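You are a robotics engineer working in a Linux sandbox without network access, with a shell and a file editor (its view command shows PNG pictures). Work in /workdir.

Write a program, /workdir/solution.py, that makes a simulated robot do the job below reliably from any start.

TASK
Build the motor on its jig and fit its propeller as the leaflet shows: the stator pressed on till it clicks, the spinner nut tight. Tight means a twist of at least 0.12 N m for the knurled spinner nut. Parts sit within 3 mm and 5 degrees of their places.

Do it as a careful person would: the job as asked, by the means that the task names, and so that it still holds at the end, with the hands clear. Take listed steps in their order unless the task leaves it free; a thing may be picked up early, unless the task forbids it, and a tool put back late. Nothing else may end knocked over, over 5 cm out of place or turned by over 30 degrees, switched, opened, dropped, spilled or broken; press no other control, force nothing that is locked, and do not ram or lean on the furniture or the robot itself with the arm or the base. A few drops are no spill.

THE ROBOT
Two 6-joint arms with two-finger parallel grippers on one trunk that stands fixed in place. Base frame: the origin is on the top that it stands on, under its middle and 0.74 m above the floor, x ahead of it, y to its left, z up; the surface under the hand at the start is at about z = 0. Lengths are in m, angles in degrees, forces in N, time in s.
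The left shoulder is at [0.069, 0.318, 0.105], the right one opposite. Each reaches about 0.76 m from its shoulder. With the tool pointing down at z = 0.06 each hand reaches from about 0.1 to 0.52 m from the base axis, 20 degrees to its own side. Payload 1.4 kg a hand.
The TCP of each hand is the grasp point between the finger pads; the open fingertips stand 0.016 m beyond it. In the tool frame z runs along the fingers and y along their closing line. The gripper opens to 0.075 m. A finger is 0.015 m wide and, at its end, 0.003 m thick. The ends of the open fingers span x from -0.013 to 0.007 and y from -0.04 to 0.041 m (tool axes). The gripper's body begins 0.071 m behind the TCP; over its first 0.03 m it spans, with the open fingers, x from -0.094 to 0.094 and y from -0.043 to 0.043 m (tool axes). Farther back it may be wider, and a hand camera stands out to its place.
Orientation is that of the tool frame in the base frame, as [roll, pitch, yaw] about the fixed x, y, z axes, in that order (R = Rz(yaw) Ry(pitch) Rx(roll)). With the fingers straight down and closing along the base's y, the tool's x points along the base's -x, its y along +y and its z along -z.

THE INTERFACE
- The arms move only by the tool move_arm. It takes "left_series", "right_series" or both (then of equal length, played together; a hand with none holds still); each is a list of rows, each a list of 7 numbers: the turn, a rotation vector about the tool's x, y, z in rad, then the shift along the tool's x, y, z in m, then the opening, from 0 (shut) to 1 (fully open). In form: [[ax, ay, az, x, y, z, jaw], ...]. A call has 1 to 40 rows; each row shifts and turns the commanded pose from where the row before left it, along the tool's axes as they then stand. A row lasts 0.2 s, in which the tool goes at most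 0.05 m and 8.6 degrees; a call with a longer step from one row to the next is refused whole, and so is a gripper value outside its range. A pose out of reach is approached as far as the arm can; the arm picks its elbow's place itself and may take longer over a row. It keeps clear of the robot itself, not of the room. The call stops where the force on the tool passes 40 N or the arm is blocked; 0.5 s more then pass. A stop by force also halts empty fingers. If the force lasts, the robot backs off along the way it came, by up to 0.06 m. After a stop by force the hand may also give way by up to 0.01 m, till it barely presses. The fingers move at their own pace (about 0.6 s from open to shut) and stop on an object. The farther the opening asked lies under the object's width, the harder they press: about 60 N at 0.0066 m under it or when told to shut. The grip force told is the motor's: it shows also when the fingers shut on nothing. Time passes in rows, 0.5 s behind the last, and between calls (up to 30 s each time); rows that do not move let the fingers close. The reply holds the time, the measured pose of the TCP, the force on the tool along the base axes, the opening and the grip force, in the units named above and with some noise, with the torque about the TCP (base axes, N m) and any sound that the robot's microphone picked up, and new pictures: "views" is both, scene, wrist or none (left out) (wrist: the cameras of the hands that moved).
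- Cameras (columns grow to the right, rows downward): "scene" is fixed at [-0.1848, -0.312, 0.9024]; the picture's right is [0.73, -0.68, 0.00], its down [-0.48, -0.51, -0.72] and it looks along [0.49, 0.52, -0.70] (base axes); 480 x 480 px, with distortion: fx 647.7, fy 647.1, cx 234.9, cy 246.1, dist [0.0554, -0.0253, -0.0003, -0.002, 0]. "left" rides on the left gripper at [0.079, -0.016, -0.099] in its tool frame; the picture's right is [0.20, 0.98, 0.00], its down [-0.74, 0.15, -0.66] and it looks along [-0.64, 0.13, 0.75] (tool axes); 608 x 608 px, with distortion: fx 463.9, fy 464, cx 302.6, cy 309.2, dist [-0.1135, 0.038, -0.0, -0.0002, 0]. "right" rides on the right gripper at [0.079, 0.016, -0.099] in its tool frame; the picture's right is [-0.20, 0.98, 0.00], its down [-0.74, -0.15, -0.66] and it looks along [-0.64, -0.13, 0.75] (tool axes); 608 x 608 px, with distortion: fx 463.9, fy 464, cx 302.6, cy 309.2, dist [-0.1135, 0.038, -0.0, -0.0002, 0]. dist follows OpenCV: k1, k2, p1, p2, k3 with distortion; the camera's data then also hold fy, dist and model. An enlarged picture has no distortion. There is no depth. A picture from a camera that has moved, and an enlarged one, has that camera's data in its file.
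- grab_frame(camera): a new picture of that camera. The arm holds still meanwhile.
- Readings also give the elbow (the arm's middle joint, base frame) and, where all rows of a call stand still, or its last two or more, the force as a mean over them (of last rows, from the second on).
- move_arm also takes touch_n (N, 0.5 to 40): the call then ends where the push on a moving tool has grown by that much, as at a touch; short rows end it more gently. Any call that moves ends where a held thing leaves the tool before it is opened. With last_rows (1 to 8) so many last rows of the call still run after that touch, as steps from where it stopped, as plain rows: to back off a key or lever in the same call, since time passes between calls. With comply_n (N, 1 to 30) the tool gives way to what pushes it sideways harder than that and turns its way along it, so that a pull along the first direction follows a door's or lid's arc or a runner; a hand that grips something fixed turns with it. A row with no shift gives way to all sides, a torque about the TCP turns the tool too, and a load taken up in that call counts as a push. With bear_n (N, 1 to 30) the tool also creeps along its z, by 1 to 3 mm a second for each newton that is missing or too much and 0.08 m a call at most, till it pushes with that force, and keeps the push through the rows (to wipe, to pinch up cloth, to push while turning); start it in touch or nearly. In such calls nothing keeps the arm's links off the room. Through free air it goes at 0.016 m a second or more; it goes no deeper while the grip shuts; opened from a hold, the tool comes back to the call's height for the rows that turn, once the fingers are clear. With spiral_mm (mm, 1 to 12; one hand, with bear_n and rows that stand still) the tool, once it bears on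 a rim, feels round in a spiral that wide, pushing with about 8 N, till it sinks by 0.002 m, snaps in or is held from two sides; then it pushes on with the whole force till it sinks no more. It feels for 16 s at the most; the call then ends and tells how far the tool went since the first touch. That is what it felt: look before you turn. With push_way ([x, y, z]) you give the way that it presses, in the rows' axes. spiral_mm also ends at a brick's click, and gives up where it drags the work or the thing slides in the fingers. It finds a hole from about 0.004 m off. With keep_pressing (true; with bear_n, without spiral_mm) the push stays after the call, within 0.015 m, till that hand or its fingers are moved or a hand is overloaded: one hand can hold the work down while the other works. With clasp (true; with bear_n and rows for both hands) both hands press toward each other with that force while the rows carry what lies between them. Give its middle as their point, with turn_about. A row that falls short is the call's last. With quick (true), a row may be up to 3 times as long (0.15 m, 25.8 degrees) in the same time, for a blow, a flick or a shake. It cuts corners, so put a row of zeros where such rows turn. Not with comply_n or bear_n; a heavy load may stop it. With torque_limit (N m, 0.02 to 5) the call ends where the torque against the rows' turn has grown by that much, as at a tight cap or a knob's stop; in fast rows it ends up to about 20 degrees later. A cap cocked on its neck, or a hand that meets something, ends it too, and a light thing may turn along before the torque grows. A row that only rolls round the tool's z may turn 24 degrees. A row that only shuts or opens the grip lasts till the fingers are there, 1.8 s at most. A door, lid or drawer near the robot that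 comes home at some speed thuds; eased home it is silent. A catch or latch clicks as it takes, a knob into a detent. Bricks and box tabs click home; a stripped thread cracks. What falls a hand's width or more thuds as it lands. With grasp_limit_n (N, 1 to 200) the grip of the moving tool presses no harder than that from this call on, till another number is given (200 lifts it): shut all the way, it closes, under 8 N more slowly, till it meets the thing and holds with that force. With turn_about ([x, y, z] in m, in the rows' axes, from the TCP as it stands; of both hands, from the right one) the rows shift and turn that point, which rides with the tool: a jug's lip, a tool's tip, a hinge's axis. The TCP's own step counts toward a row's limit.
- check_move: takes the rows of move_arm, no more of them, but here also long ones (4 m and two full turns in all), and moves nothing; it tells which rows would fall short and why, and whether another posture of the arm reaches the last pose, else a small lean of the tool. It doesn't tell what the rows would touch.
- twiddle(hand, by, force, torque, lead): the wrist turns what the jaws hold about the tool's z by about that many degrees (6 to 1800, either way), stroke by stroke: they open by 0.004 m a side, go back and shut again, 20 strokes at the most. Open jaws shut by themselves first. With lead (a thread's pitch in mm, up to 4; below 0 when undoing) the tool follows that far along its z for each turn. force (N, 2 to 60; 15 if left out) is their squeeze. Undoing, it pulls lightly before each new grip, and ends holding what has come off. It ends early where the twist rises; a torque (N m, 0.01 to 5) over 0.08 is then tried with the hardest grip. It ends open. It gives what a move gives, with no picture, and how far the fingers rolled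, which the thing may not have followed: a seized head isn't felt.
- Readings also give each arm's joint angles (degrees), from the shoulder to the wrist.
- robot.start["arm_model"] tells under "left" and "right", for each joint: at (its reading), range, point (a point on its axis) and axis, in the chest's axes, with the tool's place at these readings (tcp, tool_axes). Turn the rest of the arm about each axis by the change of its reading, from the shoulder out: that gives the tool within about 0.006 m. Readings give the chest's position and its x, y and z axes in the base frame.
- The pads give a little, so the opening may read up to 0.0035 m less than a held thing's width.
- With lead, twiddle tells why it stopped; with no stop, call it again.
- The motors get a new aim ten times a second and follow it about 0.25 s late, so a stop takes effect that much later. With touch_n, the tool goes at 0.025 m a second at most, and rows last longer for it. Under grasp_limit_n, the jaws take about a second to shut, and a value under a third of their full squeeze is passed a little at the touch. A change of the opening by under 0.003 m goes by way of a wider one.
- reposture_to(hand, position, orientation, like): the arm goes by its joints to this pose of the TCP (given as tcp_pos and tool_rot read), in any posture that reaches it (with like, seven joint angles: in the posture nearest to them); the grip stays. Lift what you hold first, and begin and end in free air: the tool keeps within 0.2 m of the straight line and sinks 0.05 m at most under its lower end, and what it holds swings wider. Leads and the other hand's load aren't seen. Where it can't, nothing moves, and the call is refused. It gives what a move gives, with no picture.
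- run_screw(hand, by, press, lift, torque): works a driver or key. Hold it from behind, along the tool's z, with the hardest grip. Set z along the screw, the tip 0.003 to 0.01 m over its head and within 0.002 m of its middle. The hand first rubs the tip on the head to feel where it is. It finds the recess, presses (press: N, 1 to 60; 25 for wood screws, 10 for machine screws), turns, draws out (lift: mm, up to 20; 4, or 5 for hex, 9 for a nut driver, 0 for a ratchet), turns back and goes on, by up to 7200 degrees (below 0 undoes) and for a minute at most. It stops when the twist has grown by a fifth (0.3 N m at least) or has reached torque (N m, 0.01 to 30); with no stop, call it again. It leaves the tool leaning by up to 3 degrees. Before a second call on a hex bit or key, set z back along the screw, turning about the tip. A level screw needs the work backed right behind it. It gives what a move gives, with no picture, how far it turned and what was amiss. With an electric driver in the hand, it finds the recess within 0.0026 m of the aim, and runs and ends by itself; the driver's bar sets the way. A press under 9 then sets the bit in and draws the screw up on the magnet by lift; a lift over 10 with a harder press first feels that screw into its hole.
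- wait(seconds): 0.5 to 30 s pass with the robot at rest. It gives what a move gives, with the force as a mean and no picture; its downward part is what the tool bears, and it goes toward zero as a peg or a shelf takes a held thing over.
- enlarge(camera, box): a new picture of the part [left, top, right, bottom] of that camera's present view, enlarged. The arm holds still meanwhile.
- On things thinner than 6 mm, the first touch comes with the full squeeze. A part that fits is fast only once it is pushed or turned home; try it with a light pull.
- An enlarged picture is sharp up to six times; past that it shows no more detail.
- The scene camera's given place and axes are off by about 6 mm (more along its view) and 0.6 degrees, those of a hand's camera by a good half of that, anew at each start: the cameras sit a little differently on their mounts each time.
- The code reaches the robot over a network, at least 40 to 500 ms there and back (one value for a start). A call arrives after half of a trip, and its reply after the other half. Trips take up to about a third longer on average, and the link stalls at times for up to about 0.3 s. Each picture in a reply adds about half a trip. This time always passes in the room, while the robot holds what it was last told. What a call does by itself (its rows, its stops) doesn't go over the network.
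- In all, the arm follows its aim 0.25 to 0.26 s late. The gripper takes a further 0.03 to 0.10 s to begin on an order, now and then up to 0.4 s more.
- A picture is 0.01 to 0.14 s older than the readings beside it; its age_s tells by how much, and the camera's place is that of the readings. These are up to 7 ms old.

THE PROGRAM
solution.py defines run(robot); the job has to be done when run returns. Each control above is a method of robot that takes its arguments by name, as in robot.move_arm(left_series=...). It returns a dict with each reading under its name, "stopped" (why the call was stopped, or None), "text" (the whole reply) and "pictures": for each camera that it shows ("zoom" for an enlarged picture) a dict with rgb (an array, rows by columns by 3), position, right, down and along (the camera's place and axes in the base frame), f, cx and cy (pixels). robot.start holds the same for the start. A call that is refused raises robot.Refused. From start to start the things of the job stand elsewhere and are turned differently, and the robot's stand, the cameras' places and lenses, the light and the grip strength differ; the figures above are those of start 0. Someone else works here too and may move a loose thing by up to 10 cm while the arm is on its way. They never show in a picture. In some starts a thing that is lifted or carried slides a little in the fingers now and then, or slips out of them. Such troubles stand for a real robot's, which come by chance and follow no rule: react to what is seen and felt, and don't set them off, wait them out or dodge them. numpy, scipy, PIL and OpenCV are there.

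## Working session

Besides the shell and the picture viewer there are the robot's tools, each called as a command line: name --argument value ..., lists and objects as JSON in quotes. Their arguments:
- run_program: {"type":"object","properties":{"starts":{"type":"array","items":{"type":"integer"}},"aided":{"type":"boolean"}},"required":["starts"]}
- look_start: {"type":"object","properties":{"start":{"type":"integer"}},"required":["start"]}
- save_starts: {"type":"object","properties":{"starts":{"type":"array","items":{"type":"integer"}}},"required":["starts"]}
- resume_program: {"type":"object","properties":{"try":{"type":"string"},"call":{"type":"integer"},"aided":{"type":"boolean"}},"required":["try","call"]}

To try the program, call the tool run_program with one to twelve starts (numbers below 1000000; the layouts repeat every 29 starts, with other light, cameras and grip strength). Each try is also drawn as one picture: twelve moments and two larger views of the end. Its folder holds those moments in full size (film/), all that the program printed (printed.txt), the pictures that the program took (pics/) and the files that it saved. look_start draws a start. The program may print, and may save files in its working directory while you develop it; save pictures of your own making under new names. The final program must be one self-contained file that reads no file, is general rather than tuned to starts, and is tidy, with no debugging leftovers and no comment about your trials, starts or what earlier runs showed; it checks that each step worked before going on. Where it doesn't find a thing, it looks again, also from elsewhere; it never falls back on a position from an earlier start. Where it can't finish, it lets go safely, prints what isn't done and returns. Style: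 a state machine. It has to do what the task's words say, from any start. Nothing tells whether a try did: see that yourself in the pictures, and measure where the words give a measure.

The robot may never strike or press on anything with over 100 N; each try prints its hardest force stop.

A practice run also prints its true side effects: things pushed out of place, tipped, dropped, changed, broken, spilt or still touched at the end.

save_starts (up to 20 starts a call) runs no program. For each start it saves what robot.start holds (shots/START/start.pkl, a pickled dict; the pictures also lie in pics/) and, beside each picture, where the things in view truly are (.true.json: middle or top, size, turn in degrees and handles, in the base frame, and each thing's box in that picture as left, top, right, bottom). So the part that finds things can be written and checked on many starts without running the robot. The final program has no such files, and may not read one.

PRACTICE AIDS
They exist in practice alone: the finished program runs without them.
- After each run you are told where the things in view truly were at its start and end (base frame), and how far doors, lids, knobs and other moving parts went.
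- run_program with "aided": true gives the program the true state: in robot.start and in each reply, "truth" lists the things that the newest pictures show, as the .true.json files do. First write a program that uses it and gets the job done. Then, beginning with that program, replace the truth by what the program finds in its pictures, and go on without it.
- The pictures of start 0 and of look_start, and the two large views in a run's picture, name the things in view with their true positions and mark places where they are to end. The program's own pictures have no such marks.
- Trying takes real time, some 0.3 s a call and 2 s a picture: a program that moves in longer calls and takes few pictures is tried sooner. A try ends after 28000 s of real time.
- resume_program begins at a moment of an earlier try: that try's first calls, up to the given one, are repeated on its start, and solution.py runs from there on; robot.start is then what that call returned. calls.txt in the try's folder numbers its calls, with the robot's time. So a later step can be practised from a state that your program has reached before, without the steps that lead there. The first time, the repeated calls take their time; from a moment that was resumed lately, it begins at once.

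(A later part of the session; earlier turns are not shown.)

run_program --starts '[59,60,61,62,64,65,67,68]' --aided true

```text
start 59: the program ran to its end; ended at 1246 s after 896 calls; force stops 0; side effects: none; picture: runs/034_start59/film.png
truly, at the start (base frame, m): motor foot middle [0.025, 0.136, 0.014], turned 79.0 degrees; ball bearing middle [0.318, 0.213, 0.017], turned -90.0 degrees; ball bearing middle [0.318, 0.109, 0.017], turned -90.0 degrees; brass spacer middle [0.318, 0.161, 0.018], turned -90.0 degrees; rotor bell middle [0.155, -0.113, 0.027], turned -108.0 degrees; black propeller middle [0.338, -0.37, 0.019], turned -90.0 degrees; red washer middle [0.318, 0.057, 0.017], turned -90.0 degrees; copper wound stator middle [0.241, 0.122, 0.007], turned 48.0 degrees; knurled spinner nut middle [0.21, -0.388, 0.013], turned 107.0 degrees; leaflet middle [0.493, -0.169, 0.133], turned -84.0 degrees; ear defenders middle [0.568, 0.38, 0.041], turned -70.0 degrees; sticky notes middle [0.608, -0.57, 0.005], turned -78.0 degrees
truly, at the end (base frame, m): motor foot middle [0.278, -0.1, 0.049], turned 180.0 degrees; rotor bell middle [0.278, -0.1, 0.064], turned -78.0 degrees; black propeller middle [0.278, -0.1, 0.077], turned 92.0 degrees; red washer middle [0.278, -0.1, 0.084], turned -81.0 degrees; copper wound stator middle [0.278, -0.1, 0.053], turned 25.0 degrees; knurled spinner nut middle [0.278, -0.1, 0.1], turned -117.0 degrees; ear defenders middle [0.568, 0.38, 0.041], turned -70.0 degrees; leaflet middle [0.493, -0.169, 0.133], turned -84.0 degrees; sticky notes middle [0.608, -0.57, 0.005], turned -78.0 degrees
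The motor is built and its nut is tight.

start 60: the program ran to its end; ended at 1497 s after 928 calls; force stops 0; side effects: none; picture: runs/034_start60/film.png
truly, at the start (base frame, m): motor foot middle [0.174, 0.05, 0.014], turned 108.0 degrees; ball bearing middle [0.368, 0.263, 0.017], turned -90.0 degrees; ball bearing middle [0.368, 0.159, 0.017], turned -90.0 degrees; brass spacer middle [0.368, 0.211, 0.018], turned -90.0 degrees; rotor bell middle [0.507, -0.257, 0.027], turned -1.0 degrees; black propeller middle [0.388, -0.32, 0.019], turned -90.0 degrees; red washer middle [0.368, 0.107, 0.017], turned -90.0 degrees; copper wound stator middle [0.347, 0.054, 0.007], turned -103.0 degrees; knurled spinner nut middle [0.249, -0.153, 0.013], turned 36.0 degrees; ear defenders middle [0.618, 0.43, 0.041], turned -70.0 degrees; leaflet middle [0.604, 0.068, 0.133], turned -101.0 degrees; sticky notes middle [0.658, -0.52, 0.005], turned -78.0 degrees
truly, at the end (base frame, m): motor foot middle [0.328, -0.05, 0.049], turned 90.0 degrees; rotor bell middle [0.328, -0.049, 0.064], turned -49.0 degrees; black propeller middle [0.328, -0.049, 0.077], turned -88.0 degrees; red washer middle [0.328, -0.049, 0.084], turned -174.0 degrees; copper wound stator middle [0.328, -0.05, 0.053], turned -112.0 degrees; knurled spinner nut middle [0.328, -0.049, 0.1], turned 6.0 degrees; ear defenders middle [0.618, 0.43, 0.041], turned -70.0 degrees
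The motor is built and its nut is tight.

start 61: the program ran to its end; ended at 890 s after 727 calls; force stops 0; side effects: none; picture: runs/034_start61/film.png
truly, at the start (base frame, m): motor foot middle [0.125, 0.578, 0.014], turned -70.0 degrees; ball bearing middle [0.32, 0.546, 0.008], turned -90.0 degrees; ball bearing middle [0.318, 0.459, 0.017], turned -90.0 degrees; brass spacer middle [0.318, 0.511, 0.018], turned -90.0 degrees; rotor bell middle [0.398, 0.17, 0.027], turned 110.0 degrees; black propeller middle [0.338, -0.02, 0.019], turned -90.0 degrees; red washer middle [0.318, 0.407, 0.017], turned -90.0 degrees; copper wound stator middle [0.405, 0.556, 0.007], turned -52.0 degrees; knurled spinner nut middle [0.393, 0.233, 0.013], turned -98.0 degrees; sticky notes middle [0.608, -0.22, 0.005], turned -78.0 degrees; ear defenders middle [0.568, 0.73, 0.041], turned -70.0 degrees
truly, at the end (base frame, m): motor foot middle [0.278, 0.25, 0.049], turned 180.0 degrees; rotor bell middle [0.277, 0.25, 0.064], turned -80.0 degrees; black propeller middle [0.277, 0.25, 0.077], turned 91.0 degrees; red washer middle [0.277, 0.25, 0.084], turned -141.0 degrees; copper wound stator middle [0.278, 0.25, 0.053], turned -101.0 degrees; knurled spinner nut middle [0.277, 0.25, 0.1], turned 62.0 degrees; leaflet middle [0.555, 0.193, 0.133], turned -87.0 degrees; sticky notes middle [0.608, -0.22, 0.005], turned -78.0 degrees
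The motor is built and its nut is tight.

start 62: the program ran to its end; ended at 1269 s after 935 calls; force stops 0; side effects: none; picture: runs/034_start62/film.png
truly, at the start (base frame, m): motor foot middle [0.244, 0.074, 0.014], turned -68.0 degrees; ball bearing middle [0.367, 0.251, 0.013], turned -86.0 degrees; ball bearing middle [0.37, 0.133, 0.008], turned -95.0 degrees; brass spacer middle [0.368, 0.211, 0.018], turned -90.0 degrees; rotor bell middle [0.467, -0.064, 0.027], turned -98.0 degrees; black propeller middle [0.388, -0.32, 0.019], turned -90.0 degrees; red washer middle [0.368, 0.107, 0.017], turned -90.0 degrees; copper wound stator middle [0.158, -0.208, 0.007], turned -121.0 degrees; knurled spinner nut middle [0.338, -0.16, 0.013], turned -89.0 degrees; ear defenders middle [0.618, 0.43, 0.041], turned -70.0 degrees; leaflet middle [0.647, -0.059, 0.133], turned -90.0 degrees
truly, at the end (base frame, m): motor foot middle [0.328, -0.05, 0.049], turned -90.0 degrees; rotor bell middle [0.327, -0.05, 0.064], turned -17.0 degrees; black propeller middle [0.327, -0.05, 0.077], turned 91.0 degrees; red washer middle [0.327, -0.049, 0.084], turned 127.0 degrees; copper wound stator middle [0.328, -0.05, 0.053], turned -63.0 degrees; knurled spinner nut middle [0.327, -0.05, 0.1], turned 54.0 degrees; ear defenders middle [0.618, 0.43, 0.041], turned -70.0 degrees
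The motor is built and its nut is tight.

start 64: the program ran to its end; ended at 1129 s after 865 calls; force stops 0; side effects: none; picture: runs/034_start64/film.png
truly, at the start (base frame, m): motor foot middle [0.017, 0.121, 0.014], turned -22.0 degrees; ball bearing middle [0.318, 0.109, 0.017], turned -90.0 degrees; rotor bell middle [0.248, -0.236, 0.027], turned 86.0 degrees; black propeller middle [0.338, -0.37, 0.019], turned -90.0 degrees; red washer middle [0.318, 0.057, 0.017], turned -90.0 degrees; copper wound stator middle [0.133, -0.024, 0.007], turned 63.0 degrees; knurled spinner nut middle [0.348, -0.214, 0.013], turned -9.0 degrees; ear defenders middle [0.568, 0.38, 0.041], turned -70.0 degrees; leaflet middle [0.556, -0.011, 0.133], turned -101.0 degrees; sticky notes middle [0.608, -0.57, 0.005], turned -78.0 degrees
truly, at the end (base frame, m): motor foot middle [0.278, -0.1, 0.049], turned 0.0 degrees; rotor bell middle [0.278, -0.1, 0.064], turned 171.0 degrees; black propeller middle [0.278, -0.1, 0.077], turned 91.0 degrees; red washer middle [0.278, -0.1, 0.084], turned -78.0 degrees; copper wound stator middle [0.278, -0.1, 0.053], turned 30.0 degrees; knurled spinner nut middle [0.278, -0.1, 0.1], turned 77.0 degrees; ear defenders middle [0.568, 0.38, 0.041], turned -70.0 degrees
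The motor is built and its nut is tight.

start 65: the program ran to its end; ended at 974 s after 835 calls; force stops 0; side effects: none; picture: runs/034_start65/film.png
truly, at the start (base frame, m): motor foot middle [0.153, 0.123, 0.014], turned -14.0 degrees; ball bearing middle [0.368, 0.413, 0.017], turned -90.0 degrees; ball bearing middle [0.368, 0.309, 0.017], turned -90.0 degrees; brass spacer middle [0.368, 0.361, 0.018], turned -90.0 degrees; rotor bell middle [0.531, -0.198, 0.027], turned -20.0 degrees; black propeller middle [0.388, -0.17, 0.019], turned -90.0 degrees; red washer middle [0.368, 0.257, 0.017], turned -90.0 degrees; copper wound stator middle [0.435, 0.065, 0.007], turned -107.0 degrees; knurled spinner nut middle [0.403, -0.004, 0.013], turned -139.0 degrees; leaflet middle [0.598, 0.159, 0.133], turned -88.0 degrees; sticky notes middle [0.658, -0.37, 0.005], turned -78.0 degrees; ear defenders middle [0.618, 0.58, 0.041], turned -70.0 degrees
truly, at the end (base frame, m): motor foot middle [0.328, 0.1, 0.049], turned 0.0 degrees; rotor bell middle [0.329, 0.101, 0.064], turned 164.0 degrees; black propeller middle [0.329, 0.101, 0.077], turned 91.0 degrees; red washer middle [0.328, 0.101, 0.084], turned 63.0 degrees; copper wound stator middle [0.328, 0.1, 0.053], turned -12.0 degrees; knurled spinner nut middle [0.329, 0.101, 0.1], turned -7.0 degrees; ear defenders middle [0.618, 0.58, 0.041], turned -70.0 degrees; leaflet middle [0.598, 0.159, 0.133], turned -88.0 degrees
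The motor is built and its nut is tight.

start 67: the program ran to its end; ended at 1028 s after 706 calls; force stops 0; side effects: none; picture: runs/034_start67/film.png
truly, at the start (base frame, m): motor foot middle [0.118, 0.512, 0.014], turned 1.0 degrees; ball bearing middle [0.268, 0.513, 0.017], turned -90.0 degrees; ball bearing middle [0.268, 0.409, 0.017], turned -90.0 degrees; brass spacer middle [0.268, 0.461, 0.018], turned -90.0 degrees; rotor bell middle [0.352, -0.009, 0.027], turned -110.0 degrees; black propeller middle [0.288, -0.07, 0.019], turned -90.0 degrees; red washer middle [0.268, 0.357, 0.017], turned -90.0 degrees; copper wound stator middle [0.285, 0.623, 0.007], turned -167.0 degrees; knurled spinner nut middle [0.285, 0.092, 0.013], turned -68.0 degrees; sticky notes middle [0.558, -0.27, 0.005], turned -78.0 degrees; ear defenders middle [0.518, 0.68, 0.041], turned -70.0 degrees; leaflet middle [0.498, 0.33, 0.133], turned -77.0 degrees
truly, at the end (base frame, m): motor foot middle [0.228, 0.2, 0.049], turned -90.0 degrees; rotor bell middle [0.228, 0.201, 0.064], turned 2.0 degrees; black propeller middle [0.229, 0.201, 0.077], turned 91.0 degrees; red washer middle [0.228, 0.201, 0.084], turned 69.0 degrees; copper wound stator middle [0.228, 0.2, 0.053], turned 111.0 degrees; knurled spinner nut middle [0.228, 0.201, 0.1], turned 89.0 degrees; leaflet middle [0.498, 0.33, 0.133], turned -77.0 degrees; sticky notes middle [0.558, -0.27, 0.005], turned -78.0 degrees
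The motor is built and its nut is tight.

start 68: the program ran to its end; ended at 1239 s after 813 calls; force stops 0; side effects: none; picture: runs/034_start68/film.png
truly, at the start (base frame, m): motor foot middle [0.28, -0.027, 0.014], turned 20.0 degrees; ball bearing middle [0.368, 0.163, 0.017], turned -90.0 degrees; ball bearing middle [0.368, 0.059, 0.017], turned -90.0 degrees; brass spacer middle [0.367, 0.095, 0.014], turned -90.0 degrees; rotor bell middle [0.168, -0.14, 0.027], turned 116.0 degrees; black propeller middle [0.388, -0.42, 0.019], turned -90.0 degrees; red washer middle [0.368, 0.007, 0.017], turned -90.0 degrees; copper wound stator middle [0.16, -0.026, 0.007], turned -10.0 degrees; knurled spinner nut middle [0.164, -0.494, 0.013], turned 50.0 degrees; leaflet middle [0.554, -0.186, 0.133], turned -81.0 degrees; ear defenders middle [0.618, 0.33, 0.041], turned -70.0 degrees; sticky notes middle [0.658, -0.62, 0.005], turned -78.0 degrees
truly, at the end (base frame, m): motor foot middle [0.328, -0.15, 0.049], turned 0.0 degrees; rotor bell middle [0.328, -0.15, 0.064], turned 158.0 degrees; black propeller middle [0.328, -0.151, 0.077], turned 91.0 degrees; red washer middle [0.328, -0.15, 0.084], turned -92.0 degrees; copper wound stator middle [0.328, -0.15, 0.053], turned -49.0 degrees; knurled spinner nut middle [0.328, -0.15, 0.1], turned -78.0 degrees; leaflet middle [0.554, -0.186, 0.133], turned -81.0 degrees
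The motor is built and its nut is tight.
```

```bash
cd /workdir; for d in runs/034_*; do echo "## $d"; grep -h "PROBE\|TRUTH\|END\|TROUBLE" $d/out.txt | cut -c1-170; done
```

```text
## runs/034_start59
1075.0    TRUTH nut (-6.0, 0.1) bell (28.0, 0.064) washer (25.0, 0.085) prop (-162.0, 0.077)
1088.2    TRUTH nut (-11.0, 0.1) bell (27.0, 0.064) washer (25.0, 0.085) prop (-162.0, 0.077)
1098.2    PROBE UNDO 0.07 True 0.5 nut (-11.0, 0.101) bell (27.0, 0.064) washer (25.0, 0.085) prop (-162.0, 0.077)
1116.7    PROBE UNDO 0.1 True 0.3 nut (-11.0, 0.101) bell (27.0, 0.065) washer (25.0, 0.085) prop (-162.0, 0.077)
1128.7    PROBE UNDO 0.13 True 0.4 nut (-11.0, 0.101) bell (27.0, 0.065) washer (25.0, 0.085) prop (-162.0, 0.077)
1145.6    PROBE UNDO 0.16 True 0.7 nut (-10.0, 0.101) bell (27.0, 0.065) washer (25.0, 0.085) prop (-162.0, 0.077)
1163.0    PROBE UNDO 0.2 False 9.5 nut (-1.0, 0.101) bell (28.0, 0.065) washer (25.0, 0.085) prop (-161.0, 0.077)
1173.2    TRUTH nut (-12.0, 0.101) bell (27.0, 0.065) washer (24.0, 0.085) prop (-163.0, 0.077)
1192.8    TRUTH nut (-12.0, 0.101) bell (27.0, 0.065) washer (24.0, 0.085) prop (-163.0, 0.077)
1245.4 END cpu 126 rss 626
## runs/034_start60
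1191.2    TRUTH nut (-93.0, 0.101) bell (68.0, 0.064) washer (-56.0, 0.085) prop (29.0, 0.077)
1204.4    TRUTH nut (-118.0, 0.101) bell (68.0, 0.064) washer (-56.0, 0.085) prop (29.0, 0.077)
1217.2    TRUTH nut (-142.0, 0.101) bell (68.0, 0.064) washer (-56.0, 0.085) prop (30.0, 0.077)
1230.5    TRUTH nut (-167.0, 0.101) bell (68.0, 0.064) washer (-56.0, 0.085) prop (30.0, 0.077)
1243.5    TRUTH nut (168.0, 0.101) bell (68.0, 0.064) washer (-56.0, 0.085) prop (30.0, 0.077)
1256.7    TRUTH nut (143.0, 0.1) bell (68.0, 0.064) washer (-56.0, 0.085) prop (30.0, 0.077)
1271.8    TRUTH nut (123.0, 0.1) bell (68.0, 0.064) washer (-57.0, 0.085) prop (29.0, 0.077)
1288.4    TRUTH nut (122.0, 0.1) bell (67.0, 0.064) washer (-57.0, 0.085) prop (28.0, 0.077)
1308.0    PROBE UNDO 0.07 True 0.3 nut (122.0, 0.1) bell (67.0, 0.064) washer (-57.0, 0.085) prop (28.0, 0.077)
1323.7    PROBE UNDO 0.1 True 0.3 nut (123.0, 0.1) bell (67.0, 0.064) washer (-57.0, 0.085) prop (28.0, 0.077)
1338.3    PROBE UNDO 0.13 True 0.4 nut (123.0, 0.1) bell (67.0, 0.064) washer (-57.0, 0.085) prop (28.0, 0.077)
1353.9    PROBE UNDO 0.16 True 0.5 nut (124.0, 0.1) bell (67.0, 0.064) washer (-57.0, 0.085) prop (29.0, 0.077)
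1374.9    PROBE UNDO 0.2 False 10.8 nut (134.0, 0.1) bell (68.0, 0.064) washer (-56.0, 0.085) prop (29.0, 0.077)
1400.6    TRUTH nut (122.0, 0.1) bell (67.0, 0.064) washer (-58.0, 0.085) prop (28.0, 0.077)
1425.1    TRUTH nut (121.0, 0.1) bell (66.0, 0.064) washer (-58.0, 0.085) prop (27.0, 0.077)
1497.1 END cpu 106 rss 592
## runs/034_start61
 756.3    TRUTH nut (163.0, 0.1) bell (19.0, 0.064) washer (-42.0, 0.085) prop (-170.0, 0.077)
 764.6    TRUTH nut (161.0, 0.101) bell (18.0, 0.065) washer (-42.0, 0.085) prop (-170.0, 0.078)
 774.5    TRUTH nut (162.0, 0.101) bell (18.0, 0.065) washer (-43.0, 0.085) prop (-171.0, 0.078)
 787.7    PROBE UNDO 0.07 True 0.1 nut (162.0, 0.101) bell (18.0, 0.065) washer (-42.0, 0.085) prop (-170.0, 0.078)
 799.9    PROBE UNDO 0.1 True 0.2 nut (162.0, 0.101) bell (18.0, 0.065) washer (-42.0, 0.085) prop (-170.0, 0.077)
 818.1    PROBE UNDO 0.13 False 10.6 nut (172.0, 0.1) bell (19.0, 0.064) washer (-42.0, 0.085) prop (-170.0, 0.077)
 829.9    TRUTH nut (161.0, 0.101) bell (18.0, 0.065) washer (-43.0, 0.085) prop (-171.0, 0.078)
 841.0    TRUTH nut (161.0, 0.101) bell (18.0, 0.065) washer (-43.0, 0.085) prop (-171.0, 0.078)
 889.7 END cpu 93 rss 607
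## runs/034_start62
1090.2    TRUTH nut (174.0, 0.1) bell (102.0, 0.064) washer (-114.0, 0.085) prop (-150.0, 0.077)
1099.1    TRUTH nut (172.0, 0.1) bell (102.0, 0.064) washer (-114.0, 0.085) prop (-150.0, 0.077)
1111.8    TRUTH nut (172.0, 0.1) bell (102.0, 0.064) washer (-114.0, 0.085) prop (-150.0, 0.077)
1126.9    PROBE UNDO 0.07 True 0.6 nut (172.0, 0.1) bell (102.0, 0.064) washer (-114.0, 0.085) prop (-150.0, 0.077)
1137.8    PROBE UNDO 0.1 True -0.1 nut (172.0, 0.1) bell (102.0, 0.064) washer (-114.0, 0.085) prop (-151.0, 0.077)
1158.3    PROBE UNDO 0.13 True 0.5 nut (173.0, 0.1) bell (102.0, 0.064) washer (-114.0, 0.085) prop (-150.0, 0.077)
1176.8    PROBE UNDO 0.16 True 0.4 nut (173.0, 0.1) bell (102.0, 0.064) washer (-114.0, 0.085) prop (-150.0, 0.077)
1192.1    PROBE UNDO 0.2 True 6.0 nut (179.0, 0.1) bell (102.0, 0.064) washer (-113.0, 0.085) prop (-150.0, 0.077)
1205.4    TRUTH nut (172.0, 0.1) bell (102.0, 0.064) washer (-114.0, 0.085) prop (-150.0, 0.077)
1216.8    TRUTH nut (173.0, 0.1) bell (102.0, 0.064) washer (-114.0, 0.085) prop (-150.0, 0.077)
1268.8 END cpu 113 rss 600
## runs/034_start64
 944.6    TRUTH nut (-163.0, 0.1) bell (-72.0, 0.064) washer (40.0, 0.085) prop (-150.0, 0.077)
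 961.8    TRUTH nut (-165.0, 0.101) bell (-72.0, 0.065) washer (39.0, 0.085) prop (-151.0, 0.077)
 980.8    TRUTH nut (-166.0, 0.101) bell (-72.0, 0.065) washer (39.0, 0.085) prop (-151.0, 0.077)
 991.8    PROBE UNDO 0.07 True 0.4 nut (-166.0, 0.101) bell (-72.0, 0.065) washer (39.0, 0.085) prop (-151.0, 0.077)
1003.6    PROBE UNDO 0.1 True 0.4 nut (-166.0, 0.101) bell (-72.0, 0.065) washer (39.0, 0.085) prop (-151.0, 0.077)
1015.6    PROBE UNDO 0.13 True 0.5 nut (-165.0, 0.101) bell (-72.0, 0.065) washer (39.0, 0.085) prop (-151.0, 0.077)
1030.7    PROBE UNDO 0.16 True 0.7 nut (-165.0, 0.101) bell (-72.0, 0.065) washer (39.0, 0.085) prop (-151.0, 0.077)
1047.7    PROBE UNDO 0.2 True 4.1 nut (-161.0, 0.101) bell (-71.0, 0.065) washer (40.0, 0.085) prop (-150.0, 0.077)
1059.8    TRUTH nut (-166.0, 0.101) bell (-72.0, 0.065) washer (39.0, 0.085) prop (-151.0, 0.077)
1076.4    TRUTH nut (-166.0, 0.101) bell (-73.0, 0.065) washer (39.0, 0.085) prop (-151.0, 0.077)
1128.8 END cpu 107 rss 606
## runs/034_start65
 819.1    TRUTH nut (52.0, 0.1) bell (-140.0, 0.064) washer (121.0, 0.085) prop (148.0, 0.077)
 834.2    TRUTH nut (48.0, 0.1) bell (-140.0, 0.064) washer (121.0, 0.085) prop (148.0, 0.077)
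 843.4    TRUTH nut (49.0, 0.1) bell (-140.0, 0.064) washer (121.0, 0.085) prop (148.0, 0.077)
 856.5    PROBE UNDO 0.07 True 0.2 nut (49.0, 0.1) bell (-140.0, 0.064) washer (121.0, 0.085) prop (148.0, 0.077)
 865.2    PROBE UNDO 0.1 True 0.9 nut (49.0, 0.1) bell (-140.0, 0.064) washer (121.0, 0.085) prop (148.0, 0.077)
 877.2    PROBE UNDO 0.13 True 0.6 nut (50.0, 0.1) bell (-139.0, 0.064) washer (121.0, 0.085) prop (149.0, 0.077)
 891.6    PROBE UNDO 0.16 True 2.5 nut (51.0, 0.1) bell (-139.0, 0.064) washer (122.0, 0.085) prop (149.0, 0.077)
 905.9    PROBE UNDO 0.2 True 4.4 nut (55.0, 0.1) bell (-139.0, 0.064) washer (122.0, 0.085) prop (149.0, 0.077)
 917.0    TRUTH nut (49.0, 0.1) bell (-139.0, 0.064) washer (121.0, 0.085) prop (149.0, 0.077)
 927.5    TRUTH nut (49.0, 0.1) bell (-139.0, 0.064) washer (121.0, 0.085) prop (148.0, 0.077)
 973.7 END cpu 102 rss 593
## runs/034_start67
 860.0    TRUTH nut (-176.0, 0.1) bell (95.0, 0.064) washer (160.0, 0.085) prop (-179.0, 0.077)
 874.0    TRUTH nut (-179.0, 0.1) bell (93.0, 0.064) washer (159.0, 0.085) prop (180.0, 0.077)
 890.9    PROBE UNDO 0.07 True 0.3 nut (-179.0, 0.1) bell (94.0, 0.064) washer (159.0, 0.085) prop (180.0, 0.077)
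 907.5    PROBE UNDO 0.1 True 0.7 nut (-179.0, 0.1) bell (94.0, 0.064) washer (159.0, 0.085) prop (-180.0, 0.077)
 924.2    PROBE UNDO 0.13 True 0.7 nut (-178.0, 0.1) bell (94.0, 0.064) washer (160.0, 0.085) prop (-180.0, 0.077)
 945.3    PROBE UNDO 0.16 False 11.2 nut (-168.0, 0.1) bell (94.0, 0.064) washer (160.0, 0.085) prop (-179.0, 0.077)
 957.1    TRUTH nut (179.0, 0.1) bell (92.0, 0.064) washer (157.0, 0.085) prop (178.0, 0.077)
 970.9    TRUTH nut (178.0, 0.101) bell (91.0, 0.065) washer (157.0, 0.085) prop (177.0, 0.077)
1028.3 END cpu 91 rss 596
## runs/034_start68
1031.6    TRUTH nut (38.0, 0.1) bell (-87.0, 0.064) washer (31.0, 0.085) prop (-146.0, 0.077)
1043.1    TRUTH nut (37.0, 0.1) bell (-86.0, 0.064) washer (31.0, 0.085) prop (-146.0, 0.077)
1059.3    TRUTH nut (38.0, 0.1) bell (-85.0, 0.064) washer (33.0, 0.085) prop (-145.0, 0.077)
1074.5    PROBE UNDO 0.07 True -0.2 nut (38.0, 0.1) bell (-85.0, 0.064) washer (32.0, 0.085) prop (-145.0, 0.077)
1090.6    PROBE UNDO 0.1 True 0.3 nut (38.0, 0.1) bell (-85.0, 0.064) washer (33.0, 0.085) prop (-145.0, 0.077)
1105.9    PROBE UNDO 0.13 True 0.3 nut (38.0, 0.1) bell (-85.0, 0.064) washer (33.0, 0.085) prop (-144.0, 0.077)
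1124.2    PROBE UNDO 0.16 True 4.5 nut (43.0, 0.1) bell (-84.0, 0.064) washer (34.0, 0.085) prop (-143.0, 0.077)
1145.1    PROBE UNDO 0.2 True 2.2 nut (45.0, 0.1) bell (-83.0, 0.064) washer (34.0, 0.085) prop (-143.0, 0.077)
1161.4    TRUTH nut (42.0, 0.1) bell (-83.0, 0.064) washer (34.0, 0.085) prop (-143.0, 0.077)
1176.2    TRUTH nut (41.0, 0.1) bell (-83.0, 0.064) washer (34.0, 0.085) prop (-143.0, 0.077)
1238.6 END cpu 102 rss 597
```

```bash
cd /workdir && grep -H "TROUBLE" runs/02[5-9]_*/out.txt runs/03*/out.txt | grep -v "BRACE\|TIGHTEN" | cut -c1-200 | awk -F: '{c[$1]++; if(c[$1]<=5) print}'; ls -d runs/02[5-9]_* runs/03* | wc -l
```

```text
runs/026_start15/out.txt: 253.3 !! TROUBLE GRASP the left arm has come too near to the robot itself 
runs/026_start15/out.txt: 270.4 !! TROUBLE GRASP the left arm has come too near to the robot itself 
runs/026_start15/out.txt: 287.2 !! TROUBLE GRASP the left arm has come too near to the robot itself 
runs/026_start15/out.txt: 308.4 !! TROUBLE GRASP the left arm has come too near to the robot itself 
runs/026_start15/out.txt: 328.0 !! TROUBLE GRASP the left arm has come too near to the robot itself 
runs/026_start3/out.txt: 790.6 !! TROUBLE FIND the spinner nut is not to be found 
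runs/028_start31/out.txt: 155.1 !! TROUBLE GRASP the motor foot is not to be seen where it should be 
runs/028_start31/out.txt: 788.3 !! TROUBLE FIT the spinner nut does not slip on 
runs/028_start31/out.txt: 797.1 !! TROUBLE RELAY the right arm was stopped: stopped in row 4 (right hand): the held thing left the tool; the commanded pose is now the measured one 
runs/028_start31/out.txt: 957.8 !! TROUBLE FIND the spinner nut is not to be found 
runs/028_start32/out.txt: 812.0 !! TROUBLE RECOVER the right arm was stopped: stopped in row 5 (right hand): the held thing left the tool; the commanded pose is now the measured one 
runs/028_start32/out.txt: 885.9 !! TROUBLE RECOVER the right arm was stopped: stopped in row 7 (right hand): the held thing left the tool; the commanded pose is now the measured one 
runs/028_start32/out.txt: 930.8 !! TROUBLE RECOVER the right arm was stopped: stopped in row 8 (right hand): the held thing left the tool; the commanded pose is now the measured one 
runs/028_start32/out.txt:1048.5 !! TROUBLE RECOVER the right arm was stopped: stopped in row 8 (right hand): the held thing left the tool; the commanded pose is now the measured one 
runs/028_start35/out.txt: 120.6 !! TROUBLE GRASP the right arm has come too near to the robot itself 
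runs/028_start35/out.txt:1051.5 !! TROUBLE ALIGN the left arm was stopped: stopped in row 5 (left hand): the held thing left the tool; the commanded pose is now the measured one 
runs/028_start36/out.txt:1043.5 !! TROUBLE ALIGN the right arm was stopped: stopped in row 5 (right hand): the held thing left the tool; the commanded pose is now the measured one 
runs/028_start38/out.txt: 324.0 !! TROUBLE FIT the left arm was stopped: stopped in row 7 (left hand): the held thing left the tool; the commanded pose is now the measured one 
runs/028_start38/out.txt: 337.8 !! TROUBLE CHECK the stator is not to be seen on the motor 
runs/028_start38/out.txt: 361.1 !! TROUBLE GRASP the stator is not to be seen where it should be 
runs/028_start38/out.txt: 922.3 !! TROUBLE RECOVER the right arm was stopped: stopped in row 6 (right hand): the held thing left the tool; the commanded pose is now the measured one 
runs/028_start38/out.txt:1061.5 !! TROUBLE RECOVER the right arm was stopped: stopped in row 7 (right hand): the held thing left the tool; the commanded pose is now the measured one 
runs/028_start39/out.txt: 550.9 !! TROUBLE GRASP the rotor bell is not to be seen where it should be 
runs/028_start39/out.txt: 682.7 !! TROUBLE GRASP the rotor bell is not to be seen between the fingers 
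runs/028_start39/out.txt:1231.0 !! TROUBLE RECOVER the left arm was stopped: stopped in row 6 (left hand): the held thing left the tool; the commanded pose is now the measured one 
runs/028_start39/out.txt:1273.5 !! TROUBLE RECOVER the left arm was stopped: stopped in row 7 (left hand): the held thing left the tool; the commanded pose is now the measured one 
runs/028_start39/out.txt:1319.0 !! TROUBLE RECOVER the left arm was stopped: stopped in row 7 (left hand): the held thing left the tool; the commanded pose is now the measured one 
runs/029_start29/out.txt: 107.6 !! TROUBLE GRASP the motor foot is not to be seen where it should be 
runs/029_start29/out.txt: 189.7 !! TROUBLE FIT the motor foot does not go home 
runs/029_start29/out.txt:1177.5 !! TROUBLE RECOVER the right arm was stopped: stopped in row 3 (right hand): the held thing left the tool; the commanded pose is now the measured one 
runs/029_start29/out.txt:1229.8 !! TROUBLE RECOVER the right arm was stopped: stopped in row 3 (right hand): the held thing left the tool; the commanded pose is now the measured one 
runs/029_start37/out.txt: 321.3 !! TROUBLE RELAY the left arm was stopped: stopped in row 16 (left hand): the held thing left the tool; the commanded pose is now the measured one 
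runs/032_start42/out.txt: 154.1 !! TROUBLE GRASP the motor foot is not to be seen where it should be 
runs/032_start42/out.txt: 341.1 !! TROUBLE GRASP the fingers did not close on the bearing 
runs/032_start42/out.txt: 367.1 !! TROUBLE GRASP the fingers did not close on the bearing 
runs/032_start42/out.txt: 387.2 !! TROUBLE GRASP the fingers did not close on the bearing 
runs/032_start43/out.txt: 966.8 !! TROUBLE FIT the nut has not caught the thread 
runs/032_start43/out.txt:1066.5 !! TROUBLE FIT the spinner nut does not slip on 
runs/032_start43/out.txt:1100.5 !! TROUBLE RELAY the right arm was stopped: stopped in row 3 (right hand): the force on the tool passed its limit at 51 N (the readings are from after the stop); the co
runs/032_start43/out.txt:1219.6 !! TROUBLE CHECK the spinner nut is not to be seen on the motor 
runs/032_start43/out.txt:1302.6 !! TROUBLE CHECK the spinner nut is not to be seen on the motor 
runs/032_start45/out.txt: 663.9 !! TROUBLE GRASP the spinner nut is not to be seen where it should be 
runs/032_start46/out.txt: 507.7 !! TROUBLE RELAY the right arm was stopped: stopped in row 1 (right hand): the held thing left the tool; the commanded pose is now the measured one 
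runs/032_start66/out.txt: 226.3 !! TROUBLE GRASP the bearing is not to be seen where it should be 
runs/033_start74/out.txt: 327.9 !! TROUBLE RELAY the left arm was stopped: stopped in row 4 (left hand): the held thing left the tool; the commanded pose is now the measured one 
runs/033_start74/out.txt: 407.1 !! TROUBLE RELAY the left arm was stopped: stopped in row 7 (left hand): the held thing left the tool; the commanded pose is now the measured one 
39
```

```bash
cd /workdir && cat src/e_bench.py
```

```text
# ---------------------------------------------------------------- the bench

CELL = 0.005
CELLS = np.dstack([*np.meshgrid(np.arange(-0.4, 1.0, CELL), np.arange(-1.1, 1.1, CELL), indexing='ij'), np.zeros((280, 440))])
COARSE = CELLS[3::6, 3::6].reshape(-1, 3)
MAST = Hull([*ring(58, 0, 8), *ring(58, 95, 8), *(ring(34, 600, 8) - (170, 0, 0))])
LEAFLET_WIDTH, LEAFLET_PROFILE = 0.42, ((0, 0), (0.141, 0.265), (0.193, 0))


def cell_of(points):
    """Where the points lie in the maps of the bench."""
    index = np.clip(np.rint((points[..., :2] - CELLS[0, 0, :2]) / CELL).astype(int), 0, np.array(CELLS.shape[:2]) - 1)
    return index[..., 0], index[..., 1]


class Sighting:
    def __init__(self, kind, frame, merit):
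        self.kind, self.frame, self.merit = kind, frame, merit

    @property
    def place(self):
        return self.frame[:3, 3]

    @property
    def rank(self):
        """A small thing seen within a large one is likely a bit of it."""
        return self.merit + 2 * self.kind.outline.radius

    def overlaps(self, other):
        return apart(self.place, other.place) < (0.03 if self.kind is other.kind else max(self.kind.radius, other.kind.radius))


class Bench:
    """What the pictures have told about the bench: bare mat, the leaflet, and where things lie.

    doubt is how far a thing may seem to lie off its level, through errors in the cameras' places.
    """

    def __init__(self, doubt):
        self.doubt = doubt
        self.weight, self.mat, self.paper = np.zeros((3, *CELLS.shape[:2]))
        self.bare = np.zeros(CELLS.shape[:2], bool)
        self.searched = np.zeros(len(COARSE))
        self.sightings, self.mistakes, self.leaflet = [], [], None
        self.fence = self.trace_fence()

    def digest(self, view, screens, kinds, farthest=0.62):
        plain = view.in_plain_sight(screens)
        self.map_ground(view, plain)
        self.searched += (1 - self.searched) * 0.8 * self.coverage(view, view.in_plain_sight(screens, 32))
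        for kind in kinds:
            for guess in spot(view, kind.outline, kind.level, plain, farthest):
                if not self.behind_leaflet(guess[None, :3, 3], view.eye)[0]:
                    self.examine(view, screens, kind, guess)

    def examine(self, view, screens, kind, guess):
        shape = kind.outline
        told = any(turning for *_, turning in shape.faces)
        turns = np.array([-1, 0, 1]) * shape.turns[1] if told else shape.turns
        tilt = 0.015 + 2 * self.doubt
        slack = (0.008, 0.008, self.doubt, tilt, tilt, 0.08 if shape.symmetry else 0.001)
        frame, support, share = locate(view, shape, [guess @ upright(0, 0, 0, turn) for turn in turns],
                                       0.003 + shape.radius / 10, slack, screens)
        if support * min(1.0, share / 0.7) > 0.42:
            self.note(Sighting(kind, frame, support - 0.3 * np.linalg.norm(view.eye - frame[:3, 3])))

    def note(self, new):
        """Keep a sighting unless a better one, or a mistake, lies at the same place."""
        rivals = [old for old in self.sightings if old.overlaps(new)]
        mistakes = [old for old in self.mistakes if old.kind is new.kind and old.overlaps(new)]
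        if all(old.rank < new.rank for old in rivals + mistakes):
            self.sightings = [old for old in self.sightings if old not in rivals] + [new]

    def best(self, kind):
        return max((seen for seen in self.sightings if seen.kind is kind), key=lambda seen: seen.merit, default=None)

    def forget(self, place, radius):
        self.sightings = [seen for seen in self.sightings if apart(seen.place, place) > radius]

    def search_anew(self, place):
        self.searched[apart(COARSE, place) < 0.25] = 0

    # -- the ground

    def map_ground(self, view, plain):
        pixels, sight = view.project(CELLS), view.eye - CELLS
        distance = np.linalg.norm(sight, axis=-1)
        weight = view.sample(plain, pixels) * (sight @ view.frame[:3, 2] < -0.5 * distance) * view.eye[2] / distance ** 3
        mat = view.sample(view.paint('mat'), pixels)
        self.weight += weight
        self.mat += weight * mat
        self.paper += weight * view.sample(view.paint('cream'), pixels)
        self.bare = np.where(weight > 8, mat, self.bare | (mat & (weight > 0.2)))
        self.fence = self.trace_fence()

    def trace_fence(self):
        """The room over the bench as far as it has been seen, and between the arms."""
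        solid = cv2.erode(np.uint8(self.mat > 0.5 * self.weight), np.ones((7, 7), np.uint8))
        corners = [*CELLS[::3, ::3][solid[::3, ::3] > 0], *product((0.0, 0.4), (-0.3, 0.3), (0.0,))]
        return ConvexHull(np.array(corners)[:, :2]).equations

    def beyond_fence(self, points):
        return (points[..., :2] @ self.fence[:, :2].T + self.fence[:, 2]).max(-1)

    def room(self):
        """For each cell, how far it is to the nearest place that is not known to be bare mat."""
        bare = cv2.morphologyEx(np.uint8(self.bare), cv2.MORPH_CLOSE, np.ones((2, 2), np.uint8))
        room = cv2.distanceTransform(bare, cv2.DIST_L2, 5) * CELL
        for seen in self.sightings:
            if seen.merit > 0.35:
                room = np.minimum(room, apart(CELLS, seen.place) - seen.kind.radius)
        return room

    def strip_way(self, place):
        """The direction of the strip that a ring lies on, if it does."""
        cells = CELLS[(self.paper > 0.4 * self.weight) & (apart(CELLS, place) < 0.055)]
        if len(cells) < 35 or np.sum(apart(cells, place) < 0.02) < 5:
            return None
        way = np.linalg.eigh(np.cov(cells[:, :2].T))[1][:, 1]
        return np.arctan2(way[1], way[0])

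    def coverage(self, view, plain):
        """How well a view shows each of the coarse cells."""
        sight = view.eye - COARSE
        distance = np.linalg.norm(sight, axis=1)
        shown = view.sample(plain, view.project(COARSE)) & view.shows(view.project(COARSE), 28)
        shown &= (sight @ view.frame[:3, 2] < -0.5 * distance) & (distance < 0.62)
        shown[shown] = ~(self.behind_leaflet(COARSE[shown], view.eye) | MAST.hides(COARSE[shown], view.eye))
        return shown * np.clip((0.66 - distance) / 0.2, 0, 1)

    # -- the leaflet

    def behind_leaflet(self, points, eye):
        return self.leaflet.hides(points, eye) if self.leaflet else np.zeros(len(points), bool)

    def find_leaflet(self, jig):
        """Look in the maps for its lower edge, with mat before it and at its ends and paper behind it."""
        mat, paper = (cv2.blur(share / (self.weight + 0.05), (3, 3)) for share in (self.mat, self.paper))
        near = [cv2.dilate(np.uint8(share > 0.5), np.ones((7, 7), np.uint8)) > 0 for share in (mat, paper)]
        middles = CELLS[::2, ::2][(near[0] & near[1] & (apart(CELLS, jig) < 0.5))[::2, ::2]]
        if not len(middles):
            return False
        along = np.linspace(-0.47, 0.47, 15) * LEAFLET_WIDTH
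        before = np.array([(-0.015, y, 0) for y in along])
        behind = np.array([(x, y, 0) for x in (0.015, 0.04) for y in along])
        beside = np.array([(0.008, side * (LEAFLET_WIDTH / 2 + y), 0) for side in (-1, 1) for y in (0.012, 0.03, 0.05)])
        yaws, scores = np.arange(-100, 101, 2) * DEG, []
        for yaw in yaws:
            front, back, ends = (cell_of(middles[:, None] + points @ spin(UP * yaw).T) for points in (before, behind, beside))
            scores.append(mat[front].mean(1) * (paper - mat)[back].mean(1) + 0.1 * (mat - paper)[ends].mean(1))
        scores = np.array(scores)
        if scores.max() < 0.4:
            return False
        corners = [(x, side * LEAFLET_WIDTH / 2, z) for x, z in LEAFLET_PROFILE for side in (-1, 1)]
        likely = [carry(upright(*middles[k], yaws[row]), corners) for row, k in np.argwhere(scores > scores.max() - 0.012)]
        self.leaflet = Hull(np.vstack(likely) / MM)
        self.sightings = [seen for seen in self.sightings if self.leaflet.gap(seen.place + UP * 0.02) > 0]
        return True
```

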